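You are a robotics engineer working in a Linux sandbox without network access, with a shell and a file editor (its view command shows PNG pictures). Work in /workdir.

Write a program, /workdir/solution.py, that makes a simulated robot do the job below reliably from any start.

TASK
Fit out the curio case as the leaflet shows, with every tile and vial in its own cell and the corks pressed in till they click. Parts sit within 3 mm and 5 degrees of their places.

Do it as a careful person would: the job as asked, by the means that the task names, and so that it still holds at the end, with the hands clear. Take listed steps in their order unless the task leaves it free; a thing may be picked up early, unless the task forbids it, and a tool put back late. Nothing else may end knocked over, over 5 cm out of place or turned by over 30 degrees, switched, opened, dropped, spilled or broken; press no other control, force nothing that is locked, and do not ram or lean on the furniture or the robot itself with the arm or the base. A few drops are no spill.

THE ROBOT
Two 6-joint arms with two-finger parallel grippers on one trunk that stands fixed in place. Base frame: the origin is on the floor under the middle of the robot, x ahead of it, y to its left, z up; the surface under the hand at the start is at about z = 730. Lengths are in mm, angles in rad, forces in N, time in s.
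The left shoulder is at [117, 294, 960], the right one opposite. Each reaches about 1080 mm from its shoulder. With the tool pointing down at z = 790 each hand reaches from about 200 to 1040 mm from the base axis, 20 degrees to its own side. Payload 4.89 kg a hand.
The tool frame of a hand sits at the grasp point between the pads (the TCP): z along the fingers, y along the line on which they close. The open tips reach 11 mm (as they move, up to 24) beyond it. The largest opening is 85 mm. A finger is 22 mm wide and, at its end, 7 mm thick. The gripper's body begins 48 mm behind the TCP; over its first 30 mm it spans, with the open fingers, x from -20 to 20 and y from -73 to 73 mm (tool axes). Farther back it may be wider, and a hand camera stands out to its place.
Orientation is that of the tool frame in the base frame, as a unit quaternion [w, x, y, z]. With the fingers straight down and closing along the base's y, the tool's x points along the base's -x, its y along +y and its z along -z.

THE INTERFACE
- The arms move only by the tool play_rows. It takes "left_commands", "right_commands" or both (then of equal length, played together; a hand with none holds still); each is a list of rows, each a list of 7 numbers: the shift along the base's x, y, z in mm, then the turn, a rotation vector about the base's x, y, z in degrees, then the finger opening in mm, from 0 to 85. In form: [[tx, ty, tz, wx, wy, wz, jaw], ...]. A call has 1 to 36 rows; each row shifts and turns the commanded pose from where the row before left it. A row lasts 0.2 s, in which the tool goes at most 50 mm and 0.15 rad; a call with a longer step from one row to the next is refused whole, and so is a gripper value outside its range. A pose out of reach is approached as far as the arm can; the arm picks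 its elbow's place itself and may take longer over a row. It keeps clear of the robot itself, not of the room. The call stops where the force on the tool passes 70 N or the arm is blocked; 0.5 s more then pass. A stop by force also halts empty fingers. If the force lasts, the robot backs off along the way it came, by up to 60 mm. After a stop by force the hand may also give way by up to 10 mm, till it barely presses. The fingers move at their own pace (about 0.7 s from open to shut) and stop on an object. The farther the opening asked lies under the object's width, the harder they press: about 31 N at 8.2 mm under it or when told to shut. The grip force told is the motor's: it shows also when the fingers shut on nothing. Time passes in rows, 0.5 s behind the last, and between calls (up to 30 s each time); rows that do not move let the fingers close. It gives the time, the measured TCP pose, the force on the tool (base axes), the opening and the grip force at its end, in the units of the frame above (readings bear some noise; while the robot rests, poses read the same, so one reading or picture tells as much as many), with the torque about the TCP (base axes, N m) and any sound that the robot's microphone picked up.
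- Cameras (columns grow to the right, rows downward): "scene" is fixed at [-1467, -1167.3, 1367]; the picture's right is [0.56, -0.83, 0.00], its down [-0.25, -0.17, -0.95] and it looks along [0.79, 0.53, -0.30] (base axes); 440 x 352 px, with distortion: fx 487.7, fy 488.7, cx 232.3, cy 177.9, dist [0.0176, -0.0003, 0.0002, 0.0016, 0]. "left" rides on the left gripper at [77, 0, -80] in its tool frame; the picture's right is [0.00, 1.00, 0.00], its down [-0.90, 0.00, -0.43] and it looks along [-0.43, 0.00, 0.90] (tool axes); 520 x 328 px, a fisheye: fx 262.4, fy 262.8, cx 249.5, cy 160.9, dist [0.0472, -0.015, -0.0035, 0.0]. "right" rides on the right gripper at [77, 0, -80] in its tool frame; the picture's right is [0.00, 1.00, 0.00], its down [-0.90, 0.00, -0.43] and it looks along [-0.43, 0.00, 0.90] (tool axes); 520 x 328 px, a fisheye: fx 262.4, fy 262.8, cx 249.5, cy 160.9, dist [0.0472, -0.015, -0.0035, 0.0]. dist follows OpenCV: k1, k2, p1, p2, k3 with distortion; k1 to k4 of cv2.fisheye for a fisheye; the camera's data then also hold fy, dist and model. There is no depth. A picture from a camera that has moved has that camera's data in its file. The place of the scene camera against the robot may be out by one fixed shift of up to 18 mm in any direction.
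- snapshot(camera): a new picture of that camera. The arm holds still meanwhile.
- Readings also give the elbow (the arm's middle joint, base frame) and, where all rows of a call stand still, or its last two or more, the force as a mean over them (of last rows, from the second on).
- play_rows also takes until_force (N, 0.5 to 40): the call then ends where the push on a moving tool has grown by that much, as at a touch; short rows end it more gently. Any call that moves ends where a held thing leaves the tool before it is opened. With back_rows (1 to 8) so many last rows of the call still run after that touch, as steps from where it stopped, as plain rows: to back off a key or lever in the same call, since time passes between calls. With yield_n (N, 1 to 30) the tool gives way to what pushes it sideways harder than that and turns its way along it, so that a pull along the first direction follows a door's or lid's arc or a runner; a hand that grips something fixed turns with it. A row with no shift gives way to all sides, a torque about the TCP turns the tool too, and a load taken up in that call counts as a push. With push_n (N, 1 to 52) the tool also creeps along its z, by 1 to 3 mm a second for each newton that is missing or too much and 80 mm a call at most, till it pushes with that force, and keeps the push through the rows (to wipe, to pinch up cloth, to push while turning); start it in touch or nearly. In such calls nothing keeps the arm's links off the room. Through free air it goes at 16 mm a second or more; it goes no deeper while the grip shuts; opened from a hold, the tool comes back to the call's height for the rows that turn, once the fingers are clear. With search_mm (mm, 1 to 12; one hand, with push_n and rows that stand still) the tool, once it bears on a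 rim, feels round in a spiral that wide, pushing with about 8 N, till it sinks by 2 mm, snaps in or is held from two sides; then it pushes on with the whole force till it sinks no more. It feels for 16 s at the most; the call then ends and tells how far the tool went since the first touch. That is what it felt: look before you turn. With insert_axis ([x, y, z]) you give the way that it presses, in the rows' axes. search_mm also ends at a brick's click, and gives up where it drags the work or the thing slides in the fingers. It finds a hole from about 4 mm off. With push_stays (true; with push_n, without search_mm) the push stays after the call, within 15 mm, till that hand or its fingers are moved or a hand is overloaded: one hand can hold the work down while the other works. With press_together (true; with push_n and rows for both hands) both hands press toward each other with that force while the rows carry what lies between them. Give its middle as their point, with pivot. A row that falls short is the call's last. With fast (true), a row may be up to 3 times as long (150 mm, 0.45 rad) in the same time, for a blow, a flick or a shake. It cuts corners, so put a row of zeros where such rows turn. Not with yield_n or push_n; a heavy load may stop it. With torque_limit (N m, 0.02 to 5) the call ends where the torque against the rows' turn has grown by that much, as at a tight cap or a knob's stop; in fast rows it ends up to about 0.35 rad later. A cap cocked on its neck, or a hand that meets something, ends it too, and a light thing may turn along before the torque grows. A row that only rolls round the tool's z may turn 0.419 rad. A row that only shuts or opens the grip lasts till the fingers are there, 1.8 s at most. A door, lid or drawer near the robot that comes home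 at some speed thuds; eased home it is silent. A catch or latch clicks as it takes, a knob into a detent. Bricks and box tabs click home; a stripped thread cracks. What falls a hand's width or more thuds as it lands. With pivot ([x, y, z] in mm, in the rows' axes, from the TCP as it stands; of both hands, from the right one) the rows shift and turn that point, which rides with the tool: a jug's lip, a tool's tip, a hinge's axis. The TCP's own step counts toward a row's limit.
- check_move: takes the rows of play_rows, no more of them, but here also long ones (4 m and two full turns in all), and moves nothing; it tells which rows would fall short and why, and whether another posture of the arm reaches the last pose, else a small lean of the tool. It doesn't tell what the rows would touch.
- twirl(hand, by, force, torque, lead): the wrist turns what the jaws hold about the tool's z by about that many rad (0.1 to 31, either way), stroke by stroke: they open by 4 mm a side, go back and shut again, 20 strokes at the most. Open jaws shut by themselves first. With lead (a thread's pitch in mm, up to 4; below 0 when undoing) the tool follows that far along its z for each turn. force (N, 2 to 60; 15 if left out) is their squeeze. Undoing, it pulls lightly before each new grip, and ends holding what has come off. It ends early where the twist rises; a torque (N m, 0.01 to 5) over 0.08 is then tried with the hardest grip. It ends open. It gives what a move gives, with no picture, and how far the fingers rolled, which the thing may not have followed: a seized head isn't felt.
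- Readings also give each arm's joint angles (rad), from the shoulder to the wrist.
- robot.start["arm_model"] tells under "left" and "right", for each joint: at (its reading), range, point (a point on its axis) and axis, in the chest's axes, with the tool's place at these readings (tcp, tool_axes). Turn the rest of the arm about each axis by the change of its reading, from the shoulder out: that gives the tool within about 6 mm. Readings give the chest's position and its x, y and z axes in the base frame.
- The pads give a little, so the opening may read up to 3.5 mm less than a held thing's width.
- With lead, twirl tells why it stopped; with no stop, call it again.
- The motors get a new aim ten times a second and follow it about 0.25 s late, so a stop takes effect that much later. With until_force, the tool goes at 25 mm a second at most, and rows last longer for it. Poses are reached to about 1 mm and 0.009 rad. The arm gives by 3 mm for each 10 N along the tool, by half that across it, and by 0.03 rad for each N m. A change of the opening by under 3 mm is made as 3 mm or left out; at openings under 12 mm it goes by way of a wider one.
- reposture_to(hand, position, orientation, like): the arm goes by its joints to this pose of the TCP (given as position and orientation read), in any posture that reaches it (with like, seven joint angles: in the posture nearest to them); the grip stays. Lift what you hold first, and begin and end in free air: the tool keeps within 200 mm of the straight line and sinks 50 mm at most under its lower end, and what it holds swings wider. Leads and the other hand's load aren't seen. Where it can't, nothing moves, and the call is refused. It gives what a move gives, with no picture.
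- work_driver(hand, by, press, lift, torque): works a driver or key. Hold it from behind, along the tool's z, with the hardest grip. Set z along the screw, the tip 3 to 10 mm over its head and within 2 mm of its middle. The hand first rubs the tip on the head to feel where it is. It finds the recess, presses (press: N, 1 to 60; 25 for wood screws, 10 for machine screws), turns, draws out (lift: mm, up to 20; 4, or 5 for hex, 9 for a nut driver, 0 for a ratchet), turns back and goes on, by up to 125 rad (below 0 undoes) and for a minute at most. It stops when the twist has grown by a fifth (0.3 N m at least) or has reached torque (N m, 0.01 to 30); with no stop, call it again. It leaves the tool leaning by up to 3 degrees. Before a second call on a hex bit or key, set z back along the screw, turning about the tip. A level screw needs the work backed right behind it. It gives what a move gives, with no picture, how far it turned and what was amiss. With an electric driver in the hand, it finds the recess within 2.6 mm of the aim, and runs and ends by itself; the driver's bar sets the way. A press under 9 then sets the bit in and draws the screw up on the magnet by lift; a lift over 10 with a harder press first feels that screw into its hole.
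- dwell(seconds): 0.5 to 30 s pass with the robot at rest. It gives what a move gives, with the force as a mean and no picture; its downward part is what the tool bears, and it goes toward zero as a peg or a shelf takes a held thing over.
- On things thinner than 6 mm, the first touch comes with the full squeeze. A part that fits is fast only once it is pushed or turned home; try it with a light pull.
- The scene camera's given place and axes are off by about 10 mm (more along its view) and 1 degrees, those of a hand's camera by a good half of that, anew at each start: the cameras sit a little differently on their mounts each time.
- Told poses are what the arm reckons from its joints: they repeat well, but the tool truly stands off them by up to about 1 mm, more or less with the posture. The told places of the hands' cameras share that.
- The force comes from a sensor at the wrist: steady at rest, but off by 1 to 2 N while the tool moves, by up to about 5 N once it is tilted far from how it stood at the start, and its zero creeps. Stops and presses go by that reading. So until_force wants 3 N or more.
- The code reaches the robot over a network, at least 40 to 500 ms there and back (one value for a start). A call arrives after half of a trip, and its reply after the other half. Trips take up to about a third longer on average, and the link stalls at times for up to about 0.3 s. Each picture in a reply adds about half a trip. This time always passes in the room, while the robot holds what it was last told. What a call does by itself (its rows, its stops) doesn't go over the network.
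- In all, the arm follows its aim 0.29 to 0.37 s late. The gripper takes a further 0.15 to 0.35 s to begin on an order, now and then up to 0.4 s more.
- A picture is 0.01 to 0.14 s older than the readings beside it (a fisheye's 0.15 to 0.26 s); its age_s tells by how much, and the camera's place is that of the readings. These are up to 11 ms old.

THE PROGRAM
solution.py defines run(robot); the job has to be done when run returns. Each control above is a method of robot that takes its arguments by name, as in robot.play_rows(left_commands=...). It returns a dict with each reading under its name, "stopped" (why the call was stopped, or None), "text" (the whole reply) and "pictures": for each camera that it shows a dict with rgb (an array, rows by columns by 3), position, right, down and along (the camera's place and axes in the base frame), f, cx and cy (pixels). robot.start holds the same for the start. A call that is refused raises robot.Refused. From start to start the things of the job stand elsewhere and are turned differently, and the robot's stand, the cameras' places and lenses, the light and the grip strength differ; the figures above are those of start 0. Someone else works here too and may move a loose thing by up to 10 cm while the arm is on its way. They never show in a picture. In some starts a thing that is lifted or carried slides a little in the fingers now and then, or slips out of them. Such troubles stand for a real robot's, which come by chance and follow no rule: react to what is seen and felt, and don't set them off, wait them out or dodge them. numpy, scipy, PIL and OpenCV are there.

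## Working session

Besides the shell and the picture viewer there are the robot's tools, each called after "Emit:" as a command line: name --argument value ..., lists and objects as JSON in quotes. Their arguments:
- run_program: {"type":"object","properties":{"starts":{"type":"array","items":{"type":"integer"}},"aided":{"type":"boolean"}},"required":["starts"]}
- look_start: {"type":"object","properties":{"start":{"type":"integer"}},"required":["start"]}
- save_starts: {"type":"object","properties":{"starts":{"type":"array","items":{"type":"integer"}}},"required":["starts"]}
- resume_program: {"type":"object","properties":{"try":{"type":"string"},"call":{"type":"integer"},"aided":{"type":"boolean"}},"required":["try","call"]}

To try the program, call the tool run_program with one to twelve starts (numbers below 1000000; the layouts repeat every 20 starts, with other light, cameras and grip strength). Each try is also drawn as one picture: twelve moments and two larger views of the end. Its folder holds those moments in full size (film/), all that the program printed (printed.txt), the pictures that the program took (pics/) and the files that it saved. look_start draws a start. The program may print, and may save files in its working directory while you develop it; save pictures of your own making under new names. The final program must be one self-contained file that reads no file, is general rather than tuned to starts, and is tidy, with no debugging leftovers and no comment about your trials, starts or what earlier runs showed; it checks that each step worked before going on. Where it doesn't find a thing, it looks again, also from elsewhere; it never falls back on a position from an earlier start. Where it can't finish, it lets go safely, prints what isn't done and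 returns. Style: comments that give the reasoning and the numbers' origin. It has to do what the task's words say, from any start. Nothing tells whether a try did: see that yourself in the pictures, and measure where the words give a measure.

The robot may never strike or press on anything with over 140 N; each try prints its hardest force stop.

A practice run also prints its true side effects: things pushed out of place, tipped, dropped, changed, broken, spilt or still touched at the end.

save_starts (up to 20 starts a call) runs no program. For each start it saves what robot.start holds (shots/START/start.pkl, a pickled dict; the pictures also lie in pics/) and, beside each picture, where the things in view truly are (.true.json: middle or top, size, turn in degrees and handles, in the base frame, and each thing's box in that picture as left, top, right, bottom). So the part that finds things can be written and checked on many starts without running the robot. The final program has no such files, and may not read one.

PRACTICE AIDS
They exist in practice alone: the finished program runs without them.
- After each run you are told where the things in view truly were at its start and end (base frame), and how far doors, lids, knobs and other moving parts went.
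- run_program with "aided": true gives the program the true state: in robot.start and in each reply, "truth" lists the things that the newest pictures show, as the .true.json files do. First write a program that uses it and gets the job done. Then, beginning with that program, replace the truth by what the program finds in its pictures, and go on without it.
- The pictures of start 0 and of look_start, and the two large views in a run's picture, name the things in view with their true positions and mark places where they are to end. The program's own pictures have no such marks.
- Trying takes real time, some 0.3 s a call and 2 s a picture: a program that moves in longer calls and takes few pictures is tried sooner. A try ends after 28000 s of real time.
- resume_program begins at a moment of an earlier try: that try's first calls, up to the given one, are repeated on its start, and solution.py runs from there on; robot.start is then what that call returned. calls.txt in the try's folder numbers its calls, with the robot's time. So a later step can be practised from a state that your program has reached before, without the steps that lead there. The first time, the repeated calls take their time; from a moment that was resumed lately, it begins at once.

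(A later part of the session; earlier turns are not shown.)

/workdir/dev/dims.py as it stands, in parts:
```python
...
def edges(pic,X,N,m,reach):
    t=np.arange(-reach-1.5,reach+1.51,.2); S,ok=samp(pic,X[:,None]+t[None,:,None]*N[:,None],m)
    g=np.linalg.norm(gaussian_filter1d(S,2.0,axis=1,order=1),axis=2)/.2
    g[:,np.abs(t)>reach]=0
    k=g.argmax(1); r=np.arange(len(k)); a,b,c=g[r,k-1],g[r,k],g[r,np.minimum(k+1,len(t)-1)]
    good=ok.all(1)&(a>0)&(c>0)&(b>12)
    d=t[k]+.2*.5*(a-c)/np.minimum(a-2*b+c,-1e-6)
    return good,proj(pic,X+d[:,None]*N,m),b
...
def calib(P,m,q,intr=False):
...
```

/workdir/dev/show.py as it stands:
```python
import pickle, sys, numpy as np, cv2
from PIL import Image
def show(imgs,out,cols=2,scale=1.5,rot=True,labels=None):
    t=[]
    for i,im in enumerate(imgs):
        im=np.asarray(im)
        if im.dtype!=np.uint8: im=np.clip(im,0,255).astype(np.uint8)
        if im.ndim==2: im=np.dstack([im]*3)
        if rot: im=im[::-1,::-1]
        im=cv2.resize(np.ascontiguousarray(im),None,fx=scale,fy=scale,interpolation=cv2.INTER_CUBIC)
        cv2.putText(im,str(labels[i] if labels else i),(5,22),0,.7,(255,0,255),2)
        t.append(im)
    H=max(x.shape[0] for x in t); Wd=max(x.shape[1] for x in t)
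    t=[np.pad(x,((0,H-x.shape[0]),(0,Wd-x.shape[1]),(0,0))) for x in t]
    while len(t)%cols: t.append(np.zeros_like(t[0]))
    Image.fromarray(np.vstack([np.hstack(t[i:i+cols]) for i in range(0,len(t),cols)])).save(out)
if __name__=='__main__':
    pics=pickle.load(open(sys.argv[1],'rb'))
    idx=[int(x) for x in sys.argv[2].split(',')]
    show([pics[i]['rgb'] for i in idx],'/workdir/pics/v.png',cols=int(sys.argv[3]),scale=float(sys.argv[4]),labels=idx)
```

```bash
mkdir -p /workdir/src; cd /workdir/src; cat > a_head.py <<'E'
"""Fit out the curio case as its leaflet shows."""
import cv2
import numpy as np
from scipy.ndimage import gaussian_filter1d
from scipy.optimize import least_squares, linear_sum_assignment
from scipy.spatial.transform import Rotation

# ----------------------------------------------------------------------------------------------
# The kit, in mm, as measured on calibrated close pictures. The case's frame lies in the middle of
# its rim, x along its length, z up.
# ----------------------------------------------------------------------------------------------
PITCH = 50.0                       # from cell to cell: 46 of room and 4 of divider
CASE_OUT = (106.0, 81.0)           # half sizes of the rim, outside ...
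CASE_IN = (98.0, 73.0)             # ... and inside
FLOOR_Z, MAT_Z = -20.0, -24.0      # the case's floor and the mat it stands on
SOCKET_Z = -6.0                    # top of the white blocks that take the vials
SOCKET_HALF, RING_R, HOLE_R = 21.8, 17.7, 12.4
CELLS = [(x, y) for y in (PITCH, 0.0, -PITCH) for x in PITCH * np.array([1.5, 0.5, -0.5, -1.5])]
LONG_HALF, SHORT_HALF = 101.0, 76.0
DIVIDER_T, DIVIDER_H = 4.0, 20.0
TILE_HALF, TILE_H = 22.0, 14.0
VIAL_R, VIAL_H = 12.0, 52.0
PIGMENT_R, PIGMENT_H, LABEL_FOOT = 10.8, 36.0, 17.0
CORK_R, CORK_H = 8.8, 16.0
TABLE_Z = 730.0                    # the task's rough figure; only where the first search starts
UP = np.array([0.0, 0.0, 1.0])


class Trouble(Exception):
    """A step has not worked out."""


# ----------------------------------------------------------------------------------------------
# Poses are 4 x 4 matrices; angles are in degrees.
# ----------------------------------------------------------------------------------------------
def pose(position=(0, 0, 0), rotation=None):
    out = np.eye(4)
    out[:3, 3] = position
    if rotation is not None:
        out[:3, :3] = rotation
    return out


def turn(*rotvec):
    return Rotation.from_rotvec(rotvec, degrees=True).as_matrix()


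def rotvec_of(rotation):
    return Rotation.from_matrix(rotation).as_rotvec(degrees=True)


def flat_pose(x, y, z, yaw):
    return pose((x, y, z), turn(0, 0, yaw))


def nudge(six):
    """The pose of three shifts and a rotation vector."""
    return pose(six[:3], turn(*six[3:]))


def moved(frame, shift):
    """The frame shifted along the base's axes."""
    return pose(frame[:3, 3] + shift, frame[:3, :3])


def carry(frame, points):
    return np.asarray(points, float) @ frame[:3, :3].T + frame[:3, 3]


def bearing(vector):
    return np.degrees(np.arctan2(vector[1], vector[0]))


def wrap(angle, period=360.0):
    return (angle + period / 2) % period - period / 2


def heading(yaw):
    return turn(0, 0, yaw)[:, 0]


def tool_axes(yaw, lean=0.0):
    """Fingers down, the camera looking toward yaw; lean swings the fingers that way too."""
    return turn(0, 0, yaw) @ turn(0, -lean, 0) @ np.diag([-1.0, 1.0, -1.0])


def tip_length(gap):
    """How far the fingertips reach beyond the TCP: they swing on 57 mm links, 24 shut, 11 open."""
    return np.sqrt(57.15 ** 2 - (gap / 2 - 5) ** 2) - 32.6


def box_corners(xs, ys, zs):
    return np.array([(x, y, z) for x in xs for y in ys for z in zs], float)


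E
cat > b_view.py <<'E'
# ----------------------------------------------------------------------------------------------
# Pictures
# ----------------------------------------------------------------------------------------------
class View:
    """A hand camera's fisheye picture with the pose that it was taken from."""

    def __init__(self, picture, tool, gap, mount_error):
        self.rgb = np.asarray(picture["rgb"], np.float32)
        self.focal = np.array([picture["f"], picture.get("fy", picture["f"])])
        self.centre = np.array([picture["cx"], picture["cy"]])
        self.dist = np.asarray(picture.get("dist", np.zeros(4)))[:4]
        u, _, vt = np.linalg.svd(np.stack([picture[k] for k in ("right", "down", "along")], 1))
        self.told = pose(picture["position"], u @ vt)
        self.tool, self.gap = tool, gap
        self.correct(mount_error)

    def correct(self, mount_error):
        self.camera = self.told @ mount_error
        self.eye = self.camera[:3, 3]
        self.clear = self.clear_pixels()

    def stretch(self, angle):
        return 1 + sum(k * angle ** (2 * i + 2) for i, k in enumerate(self.dist))

    def project(self, points, camera=None):
        camera = self.camera if camera is None else camera
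        local = (points - camera[:3, 3]) @ camera[:3, :3]
        off_axis = np.maximum(np.hypot(local[..., 0], local[..., 1]), 1e-9)
        # Beyond 1.3 rad, outside the picture, the lens polynomial would fold back.
        angle = np.arctan2(off_axis, local[..., 2])
        scale = angle * self.stretch(np.minimum(angle, 1.3)) / off_axis
        return local[..., :2] * scale[..., None] * self.focal + self.centre

    def rays(self, pixels):
        """Unit rays in the camera's own axes."""
        flat = (np.asarray(pixels, float) - self.centre) / self.focal
        radius = np.maximum(np.linalg.norm(flat, axis=-1), 1e-9)
        angle = radius
        for _ in range(6):
            angle = radius / self.stretch(angle)
        return np.concatenate([flat * (np.sin(angle) / radius)[..., None],
                               np.cos(angle)[..., None]], -1)

    def clear_pixels(self):
        """Where the picture shows the room: not the gripper, not the lens's black corners."""
        height, width = self.rgb.shape[:2]
        mask = np.zeros((height, width), np.uint8)
        cv2.circle(mask, tuple(int(c) for c in self.centre), int(1.08 * self.focal[0]), 1, -1)
        inner, tip = self.gap / 2, tip_length(self.gap)
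        finger = np.vstack([box_corners((-12, 12), (inner - 0.5, inner + 8), (tip + 1,)),
                            box_corners((-12, 12), (inner - 0.5, inner + 15), (tip - 10, tip - 42))])
        links = np.vstack([box_corners((-20, 20), (inner - 0.5, inner + 33), (tip - 40,)),
                           box_corners((-20, 20), (min(inner, 10), 64), (-60,))])
        body = box_corners((-38, 38), (-45, 45), (-62, -70))
        for part in (finger, finger * (1, -1, 1), links, links * (1, -1, 1), body):
            # The middles of all edges go in too, since the lens bends straight lines.
            outline = self.project(carry(self.tool, (part[:, None] + part[None]).reshape(-1, 3) / 2))
            cv2.fillConvexPoly(mask, cv2.convexHull(np.round(outline).astype(np.int32)), 0)
        mask[:2], mask[-2:], mask[:, :2], mask[:, -2:] = 0, 0, 0, 0
        return mask

    def sample(self, pixels):
        """Colours at a two-dimensional array of pixels, and which of them are clear."""
        pixels = np.ascontiguousarray(pixels, np.float32)
        return (cv2.remap(self.rgb, pixels, None, cv2.INTER_CUBIC),
                cv2.remap(self.clear, pixels, None, cv2.INTER_NEAREST) > 0)

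    def colours(self, points):
        """The colours of those points that can be seen."""
        colours, clear = self.sample(self.project(points)[None])
        return colours[clear]


class TopView:
    """A picture redrawn true to scale on a frame's x-y plane: columns along x, rows along y."""

    def __init__(self, view, frame, half_x, half_y, step=1.0):
        self.frame, self.step = frame, step
        self.x, self.y = np.meshgrid(np.arange(-half_x, half_x + step / 2, step),
                                     np.arange(-half_y, half_y + step / 2, step))
        self.points = carry(frame, np.stack([self.x, self.y, 0 * self.x], -1))
        self.rgb, self.clear = view.sample(view.project(self.points))

    def mean(self, image, shape, size):
        """At each place, the image's mean over shape(x, y), which reaches size mm from there."""
        ticks = np.arange(-np.ceil(size / self.step), np.ceil(size / self.step) + 1) * self.step
        kernel = shape(*np.meshgrid(ticks, ticks)).astype(np.float32)
        return cv2.filter2D(image.astype(np.float32), -1, kernel / kernel.sum())

    def ring_mean(self, image, inner, outer):
        return self.mean(image, lambda x, y: (np.hypot(x, y) >= inner) & (np.hypot(x, y) <= outer),
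                         outer)

    def peaks(self, score, least, apart, most):
        """Row and column of the score's highest peaks."""
        score, found = score.copy(), []
        while len(found) < most and score.max() > least:
            at = np.unravel_index(score.argmax(), score.shape)
            found.append(at)
            score[np.hypot(self.x - self.x[at], self.y - self.y[at]) < apart] = -np.inf
        return found


def brightness(rgb):
    return rgb.mean(-1)


def tint(rgb):
    """A colour without its brightness, so that shade and exposure drop out."""
    return (rgb + 4) / (brightness(rgb)[..., None] + 4) - 1


def distance(a, b):
    return np.linalg.norm(a - b, axis=-1)


# ----------------------------------------------------------------------------------------------
# Outlines, and fitting them to the edges in pictures. An outline is an array (n, 2, 3): points on
# a thing's edges, each with the edge's direction, running anticlockwise round the face it bounds.
# ----------------------------------------------------------------------------------------------
def line(start, end, spacing=2.5):
    start, end = np.array(start, float), np.array(end, float)
    length = distance(start, end)
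    count = max(2, int(length / spacing))
    points = start + (np.arange(count)[:, None] + 0.5) / count * (end - start)
    return np.stack([points, np.tile((end - start) / length, (count, 1))], 1)


def rectangle(half_x, half_y, centre=(0, 0, 0), spacing=2.5, corner=2.0):
    """Its four sides, short of the corners, which blur rounds off."""
    x, y, a, b = half_x, half_y, half_x - corner, half_y - corner
    sides = [((x, -b), (x, b)), ((a, y), (-a, y)), ((-x, b), (-x, -b)), ((-a, -y), (a, -y))]
    return np.vstack([line(np.r_[p, 0] + centre, np.r_[q, 0] + centre, spacing) for p, q in sides])


def circle(radius, centre=(0, 0, 0), count=40):
    angle = np.arange(count) * 2 * np.pi / count
    cos, sin = np.cos(angle), np.sin(angle)
    return np.stack([radius * np.stack([cos, sin, 0 * cos], 1) + centre,
                     np.stack([-sin, cos, 0 * cos], 1)], 1)


def place(frame, outline):
    return np.stack([carry(frame, outline[:, 0]), outline[:, 1] @ frame[:3, :3].T], 1)


class Edges:
    """The edges that a picture shows within reach (mm) of an outline.

    Colours are read across the outline, from inside to outside, and the steepest step is the edge.
    If inside(colours) tells how much a colour is like the thing's own, only its fall counts.
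    """

    def __init__(self, view, outline, reach, inside=None, least=3.0):
        points, along = outline[:, 0], outline[:, 1]
        sight = points - view.eye
        self.depth = np.linalg.norm(sight, axis=1)
        across = np.cross(sight, along)
        across /= np.linalg.norm(across, axis=1, keepdims=True)
        # Steps of a quarter pixel; two more pixels on each side feed the smoothing.
        step = np.median(self.depth) / view.focal[0] / 4
        count = int(reach / step) + 8
        offsets = np.arange(-count, count + 1) * step
        colours, clear = view.sample(view.project(points[:, None] + offsets[:, None] * across[:, None]))
        if inside is None:
            slope = np.linalg.norm(gaussian_filter1d(colours, 2.0, axis=1, order=1), axis=2)
        else:
            slope = -gaussian_filter1d(inside(colours), 2.0, axis=1, order=1)
        # Only true peaks count, and of two alike the nearer one.
        peak = (slope >= np.roll(slope, 1, 1)) & (slope > np.roll(slope, -1, 1))
        merit = slope * peak * (np.abs(offsets) <= reach) * (1 - 0.4 * (offsets / reach) ** 2)
        rows, best = np.arange(len(points)), np.clip(merit.argmax(1), 1, 2 * count - 1)
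        before, top, after = (slope[rows, best + k] for k in (-1, 0, 1))
        shift = 0.5 * (before - after) / np.minimum(before - 2 * top + after, -1e-6)
        self.view, self.outline, self.seen = view, outline, clear.all(1)
        self.found = self.seen & (merit[rows, best] * 4 > least)
        edge = points + (offsets[best] + np.clip(shift, -1, 1) * step)[:, None] * across
        local = (edge - view.eye) @ view.camera[:3, :3]
        self.rays = local / np.linalg.norm(local, axis=1, keepdims=True)

    def misses(self, outline, camera=None):
        """By how many mm the rays to the found edges pass the outline as it now lies."""
        camera = self.view.camera if camera is None else camera
        outline = outline[self.found]
        across = np.cross(outline[:, 0] - camera[:3, 3], outline[:, 1])
        across /= np.linalg.norm(across, axis=1, keepdims=True)
        return ((self.rays[self.found] @ camera[:3, :3].T) * across).sum(1) * self.depth[self.found]


def fit_outline(views, frame, outlines, freedom, reaches, shift=None):
    """Move a frame till its outlines lie on the pictures' edges.

    outlines(view, frame) lists (outline in the frame, inside or None). freedom holds the spread
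    expected of each of the six shifts and turns, 0 for none; shift(frame, six) applies them.
    Gives the frame and the share of the visible outline that lies on an edge.
    """
    shift = shift or (lambda base, six: base @ nudge(six))
    freedom = np.array(freedom, float)
    free, start, six, share = freedom > 0, frame, np.zeros(6), 0.0
    for reach in reaches:
        sets = [(outline, Edges(view, place(frame, outline), reach, inside))
                for view in views for outline, inside in outlines(view, frame) if len(outline)]
        seen = sum(edges.seen.sum() for _, edges in sets)
        if sum(edges.found.sum() for _, edges in sets) < 12:
            return frame, 0.0

        def misses(values):
            six[free] = values
            now = shift(start, six)
            return np.concatenate([edges.misses(place(now, outline)) for outline, edges in sets]
                                  + [0.3 * values / freedom[free]])

        fit = least_squares(misses, six[free], loss="cauchy", f_scale=max(0.25, reach / 8))
        share = (np.abs(misses(fit.x)[:-free.sum()]) < 0.6).sum() / max(seen, 25)
        frame = shift(start, six)
    return frame, share


E
cat > c_hand.py <<'E'
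# ----------------------------------------------------------------------------------------------
# The arm
# ----------------------------------------------------------------------------------------------
class Hand:
    """One arm with its gripper, force sensor and camera."""

    def __init__(self, robot, side):
        self.robot, self.side = robot, side
        self.read(robot.start)
        self.aim = self.tool.copy()           # the commanded pose, as well as it is known
        self.jaw = min(85.0, self.gap)
        self.mount_error = np.eye(4)
        self.first_view = self.view_of(robot.start)
        self.mount = np.linalg.inv(self.tool) @ self.first_view.told
        model = robot.start["arm_model"][side]
        chest = pose(robot.start["chest position"], np.array(robot.start["chest axes"]).T)
        self.joint_points = carry(chest, model["point"])
        self.joint_axes = np.array(model["axis"]) @ chest[:3, :3].T
        self.joint_zero, self.joint_range = np.array(model["at"]), np.array(model["range"])
        self.model_tool = chest @ pose(model["tcp"], np.array(model["tool_axes"]).T)

    def read(self, reply):
        w, x, y, z = reply[self.side + "_orientation"]
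        self.tool = pose(reply[self.side + "_position"], Rotation.from_quat([x, y, z, w]).as_matrix())
        self.at = self.tool[:3, 3]
        self.gap = reply[self.side + "_finger_gap"]
        self.joints = np.array(reply[self.side + "_joint angles"])
        self.force = np.array(reply.get(self.side + "_mean force", reply[self.side + "_ft_force"]))
        self.moment = np.array(reply[self.side + "_moment"])
        self.reply = reply

    def view_of(self, reply):
        return View(reply["pictures"][self.side], self.tool, self.gap, self.mount_error)

    def look(self):
        return self.view_of(self.robot.snapshot(camera=self.side))

    # -- reach ---------------------------------------------------------------------------------
    def forward(self, joints):
        """The tool's pose at these joint angles, and how each joint would move it."""
        link, axes, points = np.eye(4), [], []
        for point, axis, angle in zip(self.joint_points, self.joint_axes, joints - self.joint_zero):
            axes.append(link[:3, :3] @ axis)
            points.append(carry(link, point))
            rotation = cv2.Rodrigues(axis * angle)[0]
            link = link @ pose(point - rotation @ point, rotation)
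        tool = link @ self.model_tool
        return tool, np.hstack([np.cross(axes, tool[:3, 3] - np.array(points)),
                                200 * np.array(axes)]).T

    def posture(self, target):
        """The joint angles for a pose, or None if it can't be reached with room to spare."""
        # Start as the arm stood at first, swung round to the target and with the wrist unwound.
        joints = self.joint_zero.copy()
        swing = np.radians(wrap(bearing(target[:3, 3] - self.joint_points[0])
                                - bearing(self.model_tool[:3, 3] - self.joint_points[0])))
        joints[0] += swing * self.joint_axes[0, 2]
        yaw = np.radians(bearing(target[:3, 1]) - bearing(self.model_tool[:3, 1]))
        joints[6] = wrap(joints[6] + (yaw - swing) * self.joint_axes[6, 2], 2 * np.pi)
        for _ in range(25):
            tool, slopes = self.forward(joints)
            error = np.r_[target[:3, 3] - tool[:3, 3],
                          200 * cv2.Rodrigues(target[:3, :3] @ tool[:3, :3].T)[0].ravel()]
            if np.abs(error).max() < 0.5:
                low, high = self.joint_range.T
                room = np.minimum(joints - low, high - joints)[high > low]
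                # An elbow nearly straight leaves no reach for corrections.
                return joints if room.min() > 0.12 and joints[3] > 0.35 else None
            step = slopes.T @ np.linalg.solve(slopes @ slopes.T + 100 * np.eye(6), error)
            joints += step * min(1.0, 0.4 / np.abs(step).max())
        return None

    def reaches(self, *targets):
        return all(self.posture(target) is not None for target in targets)

    # -- moves ---------------------------------------------------------------------------------
    def play(self, steps, **options):
        """Play steps (shift and turn) with the jaw as it is set; gives why they stopped, or None."""
        for first in range(0, len(steps), 36):
            part = np.array(steps[first:first + 36], float)
            rows = [[*map(float, step), float(self.jaw)] for step in part]
            self.read(self.robot.play_rows(**{self.side + "_commands": rows}, **options))
            if self.reply["stopped"] or "push_n" in options:
                self.aim = self.tool.copy()
                return self.reply["stopped"]
            for step in part:
                self.aim = pose(self.aim[:3, 3] + step[:3], turn(*step[3:]) @ self.aim[:3, :3])
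        return None

    def steps_to(self, target, start=None, speed=30.0):
        """Straight steps of at most speed mm and 7 degrees (a row allows 50 and 8.6)."""
        start = self.aim if start is None else start
        whole = np.r_[target[:3, 3] - start[:3, 3], rotvec_of(target[:3, :3] @ start[:3, :3].T)]
        count = int(np.ceil(max(np.linalg.norm(whole[:3]) / speed, np.linalg.norm(whole[3:]) / 7, 1)))
        return [whole / count] * count

    def go(self, *targets, speed=30.0):
        """Through free air along these poses, then at rest long enough for a sharp picture."""
        steps, start = [], self.aim
        for target in targets:
            steps += self.steps_to(target, start, speed)
            start = target
        stopped = self.play(steps + [np.zeros(6)] * 2)
        error = self.error(targets[-1])
        if stopped or np.abs(error[:3]).max() > 5 or np.abs(error[3:]).max() > 3:
            self.aim = self.tool.copy()
            raise Trouble(f"the arm did not get to its goal ({stopped or 'it fell short'})")
        # Readings scatter round the commanded pose, so they slowly put its bookkeeping right.
        self.aim = pose(self.aim[:3, 3] - 0.3 * error[:3], turn(*(-0.3 * error[3:])) @ self.aim[:3, :3])

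    def error(self, target):
        return np.r_[target[:3, 3] - self.at, rotvec_of(target[:3, :3] @ self.tool[:3, :3].T)]

    def swing_to(self, target):
        """Go to a pose, turning the way round that keeps the wrist within its range."""
        goal = self.posture(target)
        if goal is None:
            raise Trouble("a pose is out of reach")
        if abs(goal[6] - self.joints[6]) < 2.0:
            return self.go(target)
        halfway = self.forward((goal + self.joints) / 2)[0]
        self.go(pose((self.at + target[:3, 3]) / 2, halfway[:3, :3]), target)

    def travel(self, target, clear_z):
        """Up to the height clear_z if below it, over to the target, and down to it."""
        if self.at[2] < clear_z - 2:
            self.go(moved(self.aim, (clear_z - self.aim[2, 3]) * UP))
        self.swing_to(moved(target, max(0.0, clear_z - target[2, 3]) * UP))
        if target[2, 3] < clear_z:
            self.go(target)

    def set_jaw(self, opening):
        # The fingers start up to 0.75 s late and need 0.7 s for their whole way.
        self.jaw = float(np.clip(opening, 0, 85))
        self.play([np.zeros(6)] * 7)

    def looking_at(self, point, range_, yaw, lean):
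        """The tool's pose that has the point in the middle of the picture, range_ mm away."""
        axes = tool_axes(yaw, lean)
        return pose(point - axes @ (self.mount[:3, 3] + range_ * self.mount[:3, 2]), axes)


E
cat > d_case.py <<'E'
# ----------------------------------------------------------------------------------------------
# The case, which also serves to calibrate the hand camera
# ----------------------------------------------------------------------------------------------
def find_rings(view, frame, half, step):
    """Sockets on a plane: a coloured ring round a darker hole, on white. Gives (score, place)s."""
    top = TopView(view, frame, half, half, step)
    white = top.ring_mean(top.rgb, RING_R + 1.5, SOCKET_HALF)
    ring = top.ring_mean(top.rgb, HOLE_R + 1, RING_R - 1)
    hole = top.ring_mean(top.rgb, 0, HOLE_R - 1.5)
    # The same colour all the way round tells a ring from a patchwork of other things.
    spread = top.ring_mean((tint(top.rgb) ** 2).sum(-1), HOLE_R + 1, RING_R - 1) \
        - (top.ring_mean(tint(top.rgb), HOLE_R + 1, RING_R - 1) ** 2).sum(-1)
    colourful = np.minimum(distance(tint(ring), tint(white)), distance(tint(ring), tint(hole)))
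    darker = 1 - brightness(hole) / np.maximum(white.min(-1), 10)
    score = np.clip(colourful - np.sqrt(np.abs(spread)), 0, 0.6) * np.clip(darker, 0, 1)
    score *= top.ring_mean(top.clear, 0, RING_R) > 0.97
    return [(score[at], top.points[at]) for at in top.peaks(score, 0.04, 30, 3)]


def case_outline(sockets):
    rim = np.vstack([rectangle(*CASE_OUT, spacing=4), rectangle(*CASE_IN, spacing=4)])
    # Leave out the rim's inner edge where the slots break it, halfway between the cells.
    x, y = rim[:, 0, 0], rim[:, 0, 1]
    lengthwise = np.abs(rim[:, 1, 0]) > 0.5
    parts = [rim[np.abs(wrap(np.where(lengthwise, x, y + PITCH / 2), PITCH)) > 5]]
    for cell in sockets:
        centre = (*cell, SOCKET_Z)
        parts += [circle(RING_R, centre), circle(HOLE_R, centre),
                  rectangle(SOCKET_HALF, SOCKET_HALF, centre, spacing=4)]
    return np.vstack(parts)


def match_case(view, rings):
    """The case's pose and the sockets' cells that best explain three rings and the rim."""
    span = rings[1] - rings[0]
    best = (0.0, None, None)
    for first in CELLS[:6]:                       # the other six are the case turned by 180 degrees
        for second in CELLS:
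            if first == second or abs(distance(np.array(first), second) - np.linalg.norm(span)) > 12:
                continue
            frame = flat_pose(0, 0, 0, bearing(span) - bearing(np.subtract(second, first)))
            frame[:3, 3] = (rings[0] + rings[1]) / 2 - carry(frame, (*np.add(first, second) / 2, SOCKET_Z))
            third = carry(np.linalg.inv(frame), rings[2])[:2]
            cell = min(CELLS, key=lambda c: distance(third, c))
            if distance(third, cell) > 15 or cell in (first, second):
                continue
            sockets = [first, second, cell]
            frame, share = fit_outline([view], frame, lambda *_: [(case_outline(sockets), None)],
                                       (8, 8, 20, 1, 1, 5), (5, 3, 2))
            best = max(best, (share, frame, sockets), key=lambda found: found[0])
    return best


def calibrate(views, case, sockets):
    """Solve for the camera's error on its mount and the case's pose, from views all round it."""
    def unpack(values):
        return nudge(values[:6]), case @ nudge(np.r_[values[6:9], 0, 0, values[9]])

    def solve(misses, values, scale):
        # The task puts the mount within about 6 mm and 0.6 degrees; that is a weak prior.
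        return least_squares(lambda v: np.r_[misses(v), 0.2 * v[:6] / (6, 6, 6, 0.6, 0.6, 0.6)],
                             values, loss="cauchy", f_scale=scale).x

    # First from the rings' middles, which are found even when the camera is 15 mm out.
    centres = np.array([(*cell, SOCKET_Z) for cell in sockets])
    sightings = [(view, centre, view.project(found[0][1]))
                 for view in views for centre in centres
                 for found in [find_rings(view, case @ pose(centre), 42, 0.7)]
                 if found and distance(found[0][1], carry(case, centre)) < 22]
    if len(sightings) < 2 * len(views):
        raise Trouble("the case is not where it seemed to be")

    def ring_misses(values):
        mount_error, frame = unpack(values)
        return np.concatenate([view.project(carry(frame, centre), view.told @ mount_error) - pixel
                               for view, centre, pixel in sightings])

    values = solve(ring_misses, np.zeros(10), 1.5)
    outline = case_outline(sockets)
    for reach in (2.5, 1.5):
        for view in views:
            view.correct(unpack(values)[0])
        sets = [Edges(view, place(unpack(values)[1], outline), reach, least=8) for view in views]

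        def edge_misses(values):
            mount_error, frame = unpack(values)
            placed = place(frame, outline)
            return np.concatenate([edges.misses(placed, edges.view.told @ mount_error) for edges in sets])

        values = solve(edge_misses, values, 0.3)
    if np.median(np.abs(edge_misses(values))) > 0.4:
        raise Trouble("the pictures of the case do not agree")
    for view in views:
        view.correct(unpack(values)[0])
    return unpack(values)


E
cat > /workdir/dev/lib.py <<'E'
import glob, pickle, sys, time
exec(''.join(open(f).read() for f in sorted(glob.glob('/workdir/src/[a-z]_*.py'))))
from show import show
np.set_printoptions(suppress=True,precision=2,linewidth=200)
U=np.array([1,1,0])/2**.5; V=np.array([1,-1,0])/2**.5
def W(u,v,z): return u*U+v*V+z*UP
def uvz(p): p=np.asarray(p); return np.stack([p@U,p@V,p[...,2]],-1)
def mkview(p,m=np.eye(4)): return View(p,pose(p['tcp'],p['R']),p['gap'],m)
def desc(F): return f"{uvz(F[:3,3])} yaw {bearing(F[:3,0]):.2f} tilt {np.degrees(np.arccos(np.clip(F[2,2],-1,1))):.2f}"
def overlay(view,outlines,scale=2):
    im=cv2.resize(np.clip(view.rgb,0,255).astype(np.uint8),None,fx=scale,fy=scale,interpolation=cv2.INTER_CUBIC)
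    for o in outlines:
        for p in view.project(o[:,0]):
            x,y=np.round((p+.5)*scale-.5).astype(int)
            if 0<=x<im.shape[1] and 0<=y<im.shape[0]: cv2.circle(im,(x,y),1,(255,0,255),-1) if scale>2 else im.__setitem__((y,x),(255,0,255))
    return im
E
cd /workdir/dev; python3 - <<'E'
from lib import *
P=pickle.load(open('../runs/006_start5/calib.pkl','rb'))
vs=[mkview(p) for p in P]
t=time.time()
for z in (700,720,740,760,780,800):
    r=find_rings(vs[6],flat_pose(*W(285,800,z),0),250,1.5); print(z,[(round(float(s),2),uvz(p)) for s,p in r])
print(time.time()-t)
r=find_rings(vs[6],flat_pose(*W(285,800,760),0),250,1.5)
share,case,sockets=match_case(vs[6],[p for s,p in r]); print(share,desc(case),sockets,time.time()-t)
case=flat_pose(*case[:3,3],bearing(case[:3,0]))
m,case2=calibrate(vs,case,sockets); print(m[:3,3],rotvec_of(m[:3,:3]),desc(case2),time.time()-t)
for sub in ([0,1,3,5,8,9],[6,5,9,10,4],[6,3,8,10]):
    for v in vs: v.correct(np.eye(4))
    m,case2=calibrate([vs[i] for i in sub],case,sockets); print(m[:3,3],rotvec_of(m[:3,:3]),desc(case2),time.time()-t)
J=[mkview(p,m) for p in pickle.load(open('../runs/007_start5/jaws.pkl','rb'))]
show([np.where(v.clear[...,None]>0,v.rgb,v.rgb*1.5+[60,0,0]) for v in J+[vs[0]]],'../pics/v.png',cols=3,scale=1.1)
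E
```

```text
700 [(0.19, array([374.8 , 867.88, 700.  ])), (0.08, array([204.04, 809.55, 700.  ])), (0.05, array([317.53, 867.88, 700.  ]))]
720 [(0.38, array([371.62, 864.7 , 720.  ])), (0.21, array([206.16, 809.55, 720.  ])), (0.2, array([316.47, 864.7 , 720.  ]))]
740 [(0.42, array([366.32, 861.52, 740.  ])), (0.29, array([314.34, 860.46, 740.  ])), (0.26, array([211.46, 808.49, 740.  ]))]
760 [(0.25, array([313.28, 857.28, 760.  ])), (0.24, array([361.01, 858.34, 760.  ])), (0.19, array([215.7 , 808.49, 760.  ]))]
780 [(0.12, array([311.16, 853.03, 780.  ]))]
800 []
0.561103343963623
0.961038961038961 [288.68 808.76 756.43] yaw -135.23 tilt 0.39 [(np.float64(-25.0), 50.0), (np.float64(-75.0), 50.0), (np.float64(75.0), 0.0)] 0.8024859428405762
[-3.27 -1.08 -8.02] [ 0.29 -0.03 -0.04] [285.18 806.33 764.48] yaw -135.14 tilt 0.00 1.5173234939575195
[-3.16 -0.55 -7.99] [ 0.42 -0.06 -0.05] [285.09 806.33 764.41] yaw -135.13 tilt 0.00 1.9221370220184326
[-3.52 -0.76 -8.17] [ 0.33  0.03 -0.01] [285.21 806.2  764.61] yaw -135.16 tilt 0.00 2.259908437728882
[-3.09 -1.68 -7.87] [ 0.17 -0.07 -0.03] [285.1  806.35 764.34] yaw -135.17 tilt 0.00 2.537324905395508
```

View /workdir/pics/v.png

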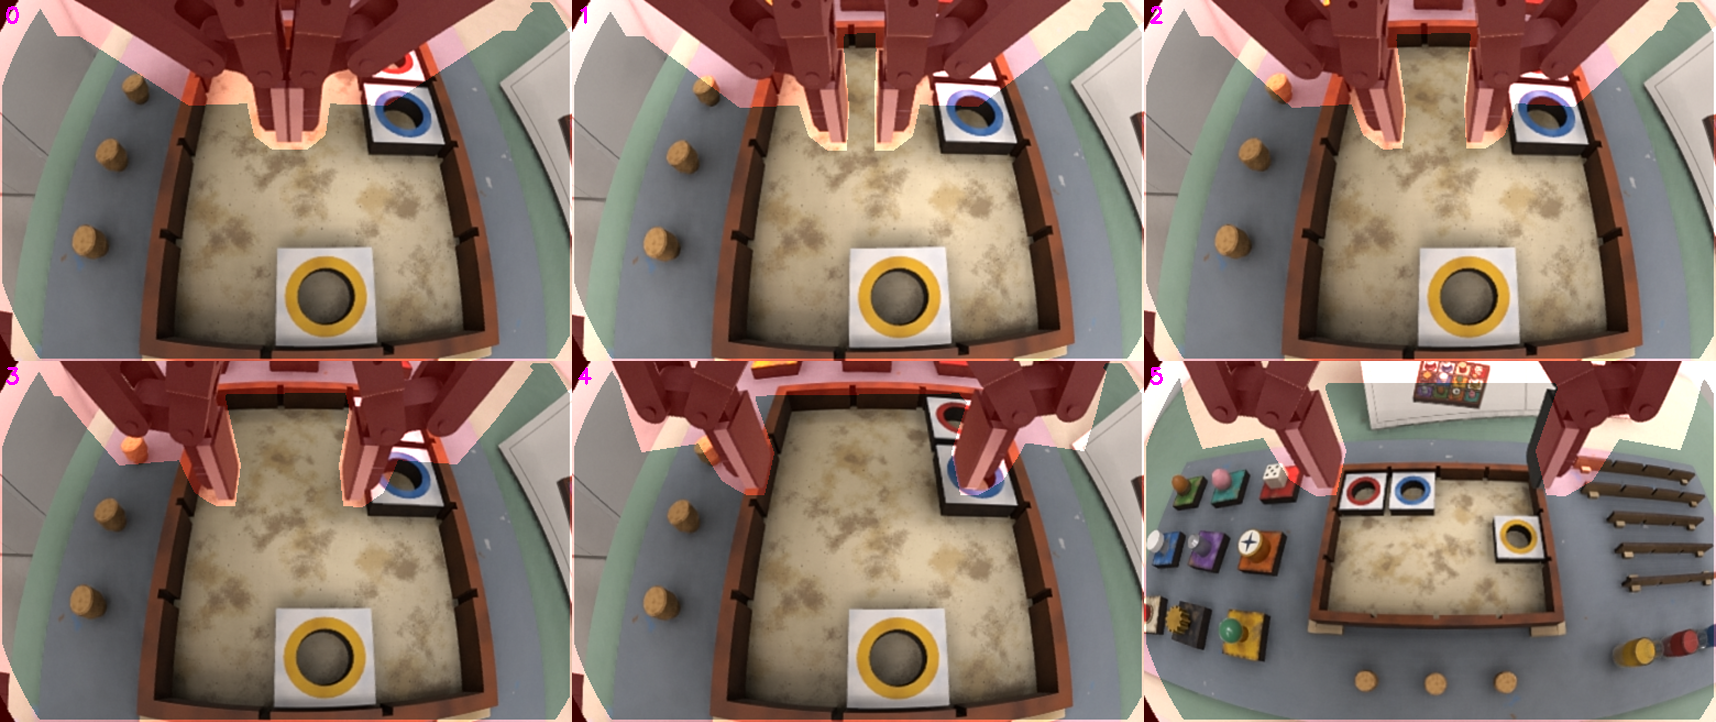

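```bash
cd /workdir/src; python3 - <<'E'
import re
s=open('b_view.py').read()
s=s.replace("""box_corners((-20, 20), (inner - 0.5, inner + 33), (tip - 40,)),
                           box_corners((-20, 20), (min(inner, 10), 64), (-60,))])""","""box_corners((-15, 15), (inner - 0.5, inner + 22), (tip - 40,)),
                           box_corners((-20, 20), (inner, inner + 33), (tip - 50,)),
                           box_corners((-20, 20), (min(inner, 10), 64), (-60,))])""")
open('b_view.py','w').write(s)
E
cat >> d_case.py <<'E'
def spot_rings(view):
    """The likeliest sockets in a picture from afar, at whatever height they fit best."""
    best = []
    for z in TABLE_Z + 30 + np.array([0, -30, 30, -70, 70]):
        below = view.eye + view.camera[:3, 2] * (z - view.eye[2]) / min(view.camera[2, 2], -0.5)
        rings = find_rings(view, flat_pose(*below[:2], z, 0), 480, 2.0)
        best = max(best, rings, key=lambda found: sum(score for score, _ in found))
    return best


def outward(hand, point):
    """The bearing from the arm's foot to a point."""
    return bearing(point - hand.joint_points[0])


def look_from_afar(hand, point, height):
    """Look at a point from as steeply above as the arm can, keeping the hand at that height."""
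    for lean in (-15, 0, 15, 30):
        target = hand.looking_at(point, 380, outward(hand, point), lean)
        target[2, 3] = max(target[2, 3], height)
        if hand.reaches(target):
            hand.travel(target, target[2, 3])
            return hand.look()
    return None


def find_case(hands):
    """Gives the hand that is to do the job, the case's rough pose and the sockets' cells."""
    hints = sorted((ring for hand in hands for ring in spot_rings(hand.first_view)),
                   key=lambda ring: -ring[0])
    places = [point for _, point in hints[:3]]
    # If the first pictures give no lead, the whole half circle before the robot is scanned.
    places += [750 * heading(yaw) + (TABLE_Z + 30) * UP for yaw in (0, -30, 30, -60, 60, -90, 90)]
    height = min(hand.at[2] for hand in hands)
    for point in places:
        for _ in range(3):
            hand, other = sorted(hands, key=lambda h: distance(h.joint_points[0], point))
            park(other)
            view = look_from_afar(hand, point, height)
            rings = np.array([centre for _, centre in spot_rings(view)] if view else [])
            if len(rings) == 3:
                share, case, sockets = match_case(view, rings)
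                if share > 0.6:
                    hand, other = sorted(hands, key=lambda h: distance(h.joint_points[0], case[:3, 3]))
                    park(other)
                    return hand, flat_pose(*case[:3, 3], bearing(case[:3, 0])), sockets
            if not len(rings):
                break
            point = rings[0]
    raise Trouble("the case was not found")


def park(hand):
    """High up before its own shoulder, the idle hand is out of the other's way."""
    spot = hand.joint_points[0] + (380, 0, 0)
    spot[2] = max(hand.at[2], TABLE_Z + 350)
    if distance(hand.at, spot) > 60:
        hand.travel(pose(spot, tool_axes(0)), spot[2])


def measure_case(hand, case, sockets):
    """Calibrate on near and far views, from both ends and one side, upright and leaning."""
    facing = bearing(case[:3, 1])
    facing += 180 * (abs(wrap(facing - outward(hand, case[:3, 3]))) > 90)
    views = []
    for yaw, lean, range_ in ((90, -25, 250), (90, 0, 165), (0, 15, 230), (0, -25, 240),
                              (0, -8, 165), (-90, 0, 165), (-90, -25, 250)):
        for yaw in facing + yaw * np.array([1.0, 0.7, 0.4]):
            target = hand.looking_at(case[:3, 3], range_, yaw, lean)
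            if hand.reaches(target):
                hand.travel(target, case[2, 3] + 100)
                views.append(hand.look())
                break
    if len(views) < 4:
        raise Trouble("the case is too far away to be seen from all sides")
    hand.mount_error, case = calibrate(views, case, sockets)
    return case, views


E
cd /workdir; cat > dev/mk.sh <<'E'
#!/bin/bash
# build solution.py from the sources (+ an optional experiment that overrides run)
cat /workdir/src/[a-z]_*.py > /workdir/solution.py
if [ -n "$1" ]; then cat /workdir/dev/devhead.py "$@" >> /workdir/solution.py; fi
python3 -m py_compile /workdir/solution.py
E
chmod +x dev/mk.sh; cat > dev/devhead.py <<'E'

import pickle
np.set_printoptions(suppress=True,precision=2,linewidth=200)
U=np.array([1,1,0])/2**.5; V=np.array([1,-1,0])/2**.5
def W(u,v,z): return u*U+v*V+z*UP
def uvz(p): p=np.asarray(p); return np.stack([p@U,p@V,p[...,2]],-1)
def desc(F): return f"{uvz(F[:3,3])} yaw {bearing(F[:3,0]):.2f} tilt {np.degrees(np.arccos(np.clip(F[2,2],-1,1))):.2f}"
LOG=[]; TAG=['']
_look=Hand.look
def look(self):
    rep=self.robot.snapshot(camera=self.side); p=dict(rep['pictures'][self.side])
    p.update(tcp=self.at.copy(),R=self.tool[:3,:3].copy(),gap=self.gap,tag=TAG[0],m=self.mount_error.copy(),truth=rep.get('truth'),t=self.reply['t']); LOG.append(p)
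    return self.view_of(rep)
Hand.look=look
def dump(**k): pickle.dump(dict(pics=LOG,**k),open('log.pkl','wb'))
E
cat > dev/x1.py <<'E'
def run(robot):
    hands=[Hand(robot,s) for s in ('left','right')]
    case=sockets=None
    try:
        TAG[0]='find'
        hand,case,sockets=find_case(hands); print(desc(case),sockets,len(LOG))
        TAG[0]='calib'
        case,views=measure_case(hand,case,sockets); print(desc(case),hand.mount_error[:3,3],rotvec_of(hand.mount_error[:3,:3]),len(views))
        cz=case[2,3]
        def shot(tag,p,r,yaw,lean):
            TAG[0]=tag; hand.travel(hand.looking_at(p,r,yaw,lean),cz+100); hand.look()
        shot('leaf',W(285,1056,cz),380,-45,20)
        shot('leaf2',W(160,1040,cz),270,-45,25)
        shot('wideR',W(60,790,cz),330,-45,-10)
        shot('div',W(23,870,cz-10),210,-45,5)
        shot('div2',W(23,870,cz-10),190,45,0)
        shot('vial',W(50,690,cz),190,-45,0)
        shot('cork',W(285,683,cz-8),170,-45,0)
        shot('wideL',W(520,790,cz),330,-45,0)
        shot('tile',W(465,790,cz-10),190,-45,0)
        for lean in (-30,-35,-40,-45,-50):
            T=pose(W(625.8,874.7,cz+90),tool_axes(48-180,lean)); j=hand.posture(T); print(lean,j, hand.posture(moved(T,-65*UP)))
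            if j is not None: break
        TAG[0]='far'; hand.travel(T,cz+130); hand.look(); print(hand.joints)
    finally: dump(case=case,sockets=sockets)
E
dev/mk.sh dev/x1.py
```

```text
(no output)
```

Emit:
run_program --starts '[1,2]'

```text
start 1: the program ran to its end; ended at 105 s after 54 calls; force stops 0; side effects: none; picture: runs/009_start1/film.png
truly, at the start (base frame, mm): short divider middle [554.0, -521.0, 751.0], turned -135.0 degrees; short divider middle [580.0, -547.0, 751.0], turned -135.0 degrees; short divider middle [606.0, -573.0, 751.0], turned -135.0 degrees; long divider middle [632.0, -599.0, 751.0], turned -135.0 degrees; long divider middle [659.0, -626.0, 751.0], turned -135.0 degrees; cream reel tile middle [940.0, -56.0, 762.0], turned -128.0 degrees; red die tile middle [948.0, -290.0, 758.0], turned -133.0 degrees; black cog tile middle [884.0, -113.0, 758.0], turned -138.0 degrees; blue knob tile middle [1001.0, -116.0, 762.0], turned -130.0 degrees; yellow marble tile middle [827.0, -169.0, 762.0], turned -135.0 degrees; purple thimble tile middle [944.0, -173.0, 760.0], turned -140.0 degrees; green acorn tile middle [1061.0, -176.0, 764.0], turned -132.0 degrees; orange compass tile middle [888.0, -229.0, 757.0], turned -137.0 degrees; teal bead tile middle [1004.0, -233.0, 761.0], turned -129.0 degrees; red pigment vial middle [523.0, -452.0, 767.0], turned -135.0 degrees; blue pigment vial middle [481.0, -495.0, 767.0], turned -135.0 degrees
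truly, at the end (base frame, mm): short divider middle [554.0, -521.0, 751.0], turned -135.0 degrees; short divider middle [580.0, -547.0, 751.0], turned -135.0 degrees; short divider middle [606.0, -573.0, 751.0], turned -135.0 degrees; long divider middle [632.0, -599.0, 751.0], turned -135.0 degrees; long divider middle [659.0, -626.0, 751.0], turned -135.0 degrees; cream reel tile middle [940.0, -56.0, 762.0], turned -128.0 degrees; red die tile middle [948.0, -290.0, 758.0], turned -133.0 degrees; black cog tile middle [884.0, -113.0, 758.0], turned -138.0 degrees; blue knob tile middle [1001.0, -116.0, 762.0], turned -130.0 degrees; yellow marble tile middle [827.0, -169.0, 762.0], turned -135.0 degrees; purple thimble tile middle [944.0, -173.0, 760.0], turned -140.0 degrees; green acorn tile middle [1061.0, -176.0, 764.0], turned -132.0 degrees; orange compass tile middle [888.0, -229.0, 757.0], turned -137.0 degrees; teal bead tile middle [1004.0, -233.0, 761.0], turned -129.0 degrees; red pigment vial middle [523.0, -452.0, 767.0], turned -135.0 degrees; blue pigment vial middle [481.0, -495.0, 767.0], turned -135.0 degrees
[284.01 812.04 772.65] yaw -135.15 tilt 0.00 [(np.float64(-75.0), 50.0), (np.float64(75.0), 0.0), (np.float64(-25.0), 50.0)] 1
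[285.81 804.78 764.37] yaw -135.23 tilt 0.00 [ 7.01 -5.14  6.93] [ 0.28 -0.05  0.04] 7
-30 None None
-35 None None
-40 None None
-45 [-0.02  1.36  0.    0.41  2.35  1.01  2.46] [-0.02  1.46  0.    0.38  2.42  1.01  2.46]
[-0.02  1.36  0.    0.41  2.36  1.01  2.46]

start 2: the program ran to its end; ended at 101 s after 54 calls; force stops 0; side effects: none; picture: runs/009_start2/film.png
truly, at the start (base frame, mm): short divider middle [554.0, -521.0, 751.0], turned -135.0 degrees; short divider middle [580.0, -547.0, 751.0], turned -135.0 degrees; short divider middle [606.0, -573.0, 751.0], turned -135.0 degrees; long divider middle [632.0, -599.0, 751.0], turned -135.0 degrees; long divider middle [659.0, -626.0, 751.0], turned -135.0 degrees; cream reel tile middle [940.0, -56.0, 762.0], turned -128.0 degrees; red die tile middle [948.0, -290.0, 758.0], turned -133.0 degrees; black cog tile middle [884.0, -113.0, 758.0], turned -138.0 degrees; blue knob tile middle [1001.0, -116.0, 762.0], turned -130.0 degrees; yellow marble tile middle [827.0, -169.0, 762.0], turned -135.0 degrees; purple thimble tile middle [944.0, -173.0, 760.0], turned -140.0 degrees; green acorn tile middle [1061.0, -176.0, 764.0], turned -132.0 degrees; orange compass tile middle [888.0, -229.0, 757.0], turned -137.0 degrees; teal bead tile middle [1004.0, -233.0, 761.0], turned -129.0 degrees; red pigment vial middle [523.0, -452.0, 767.0], turned -135.0 degrees; blue pigment vial middle [481.0, -495.0, 767.0], turned -135.0 degrees
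truly, at the end (base frame, mm): short divider middle [554.0, -521.0, 751.0], turned -135.0 degrees; short divider middle [580.0, -547.0, 751.0], turned -135.0 degrees; short divider middle [606.0, -573.0, 751.0], turned -135.0 degrees; long divider middle [632.0, -599.0, 751.0], turned -135.0 degrees; long divider middle [659.0, -626.0, 751.0], turned -135.0 degrees; cream reel tile middle [940.0, -56.0, 762.0], turned -128.0 degrees; red die tile middle [948.0, -290.0, 758.0], turned -133.0 degrees; black cog tile middle [884.0, -113.0, 758.0], turned -138.0 degrees; blue knob tile middle [1001.0, -116.0, 762.0], turned -130.0 degrees; yellow marble tile middle [827.0, -169.0, 762.0], turned -135.0 degrees; purple thimble tile middle [944.0, -173.0, 760.0], turned -140.0 degrees; green acorn tile middle [1061.0, -176.0, 764.0], turned -132.0 degrees; orange compass tile middle [888.0, -229.0, 757.0], turned -137.0 degrees; teal bead tile middle [1004.0, -233.0, 761.0], turned -129.0 degrees; red pigment vial middle [523.0, -452.0, 767.0], turned -135.0 degrees; blue pigment vial middle [481.0, -495.0, 767.0], turned -135.0 degrees
[281.93 813.84 752.33] yaw -135.17 tilt 0.00 [(np.float64(-75.0), 50.0), (np.float64(75.0), 0.0), (np.float64(-25.0), 50.0)] 1
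[285.64 804.13 764.49] yaw -134.94 tilt 0.00 [  6.76   4.46 -13.13] [ 0.91  0.43 -0.13] 7
-30 None None
-35 None None
-40 None None
-45 [-0.02  1.36  0.    0.41  2.35  1.01  2.46] [-0.02  1.45  0.    0.39  2.42  1.01  2.46]
[-0.02  1.36  0.    0.41  2.35  1.01  2.46]
```

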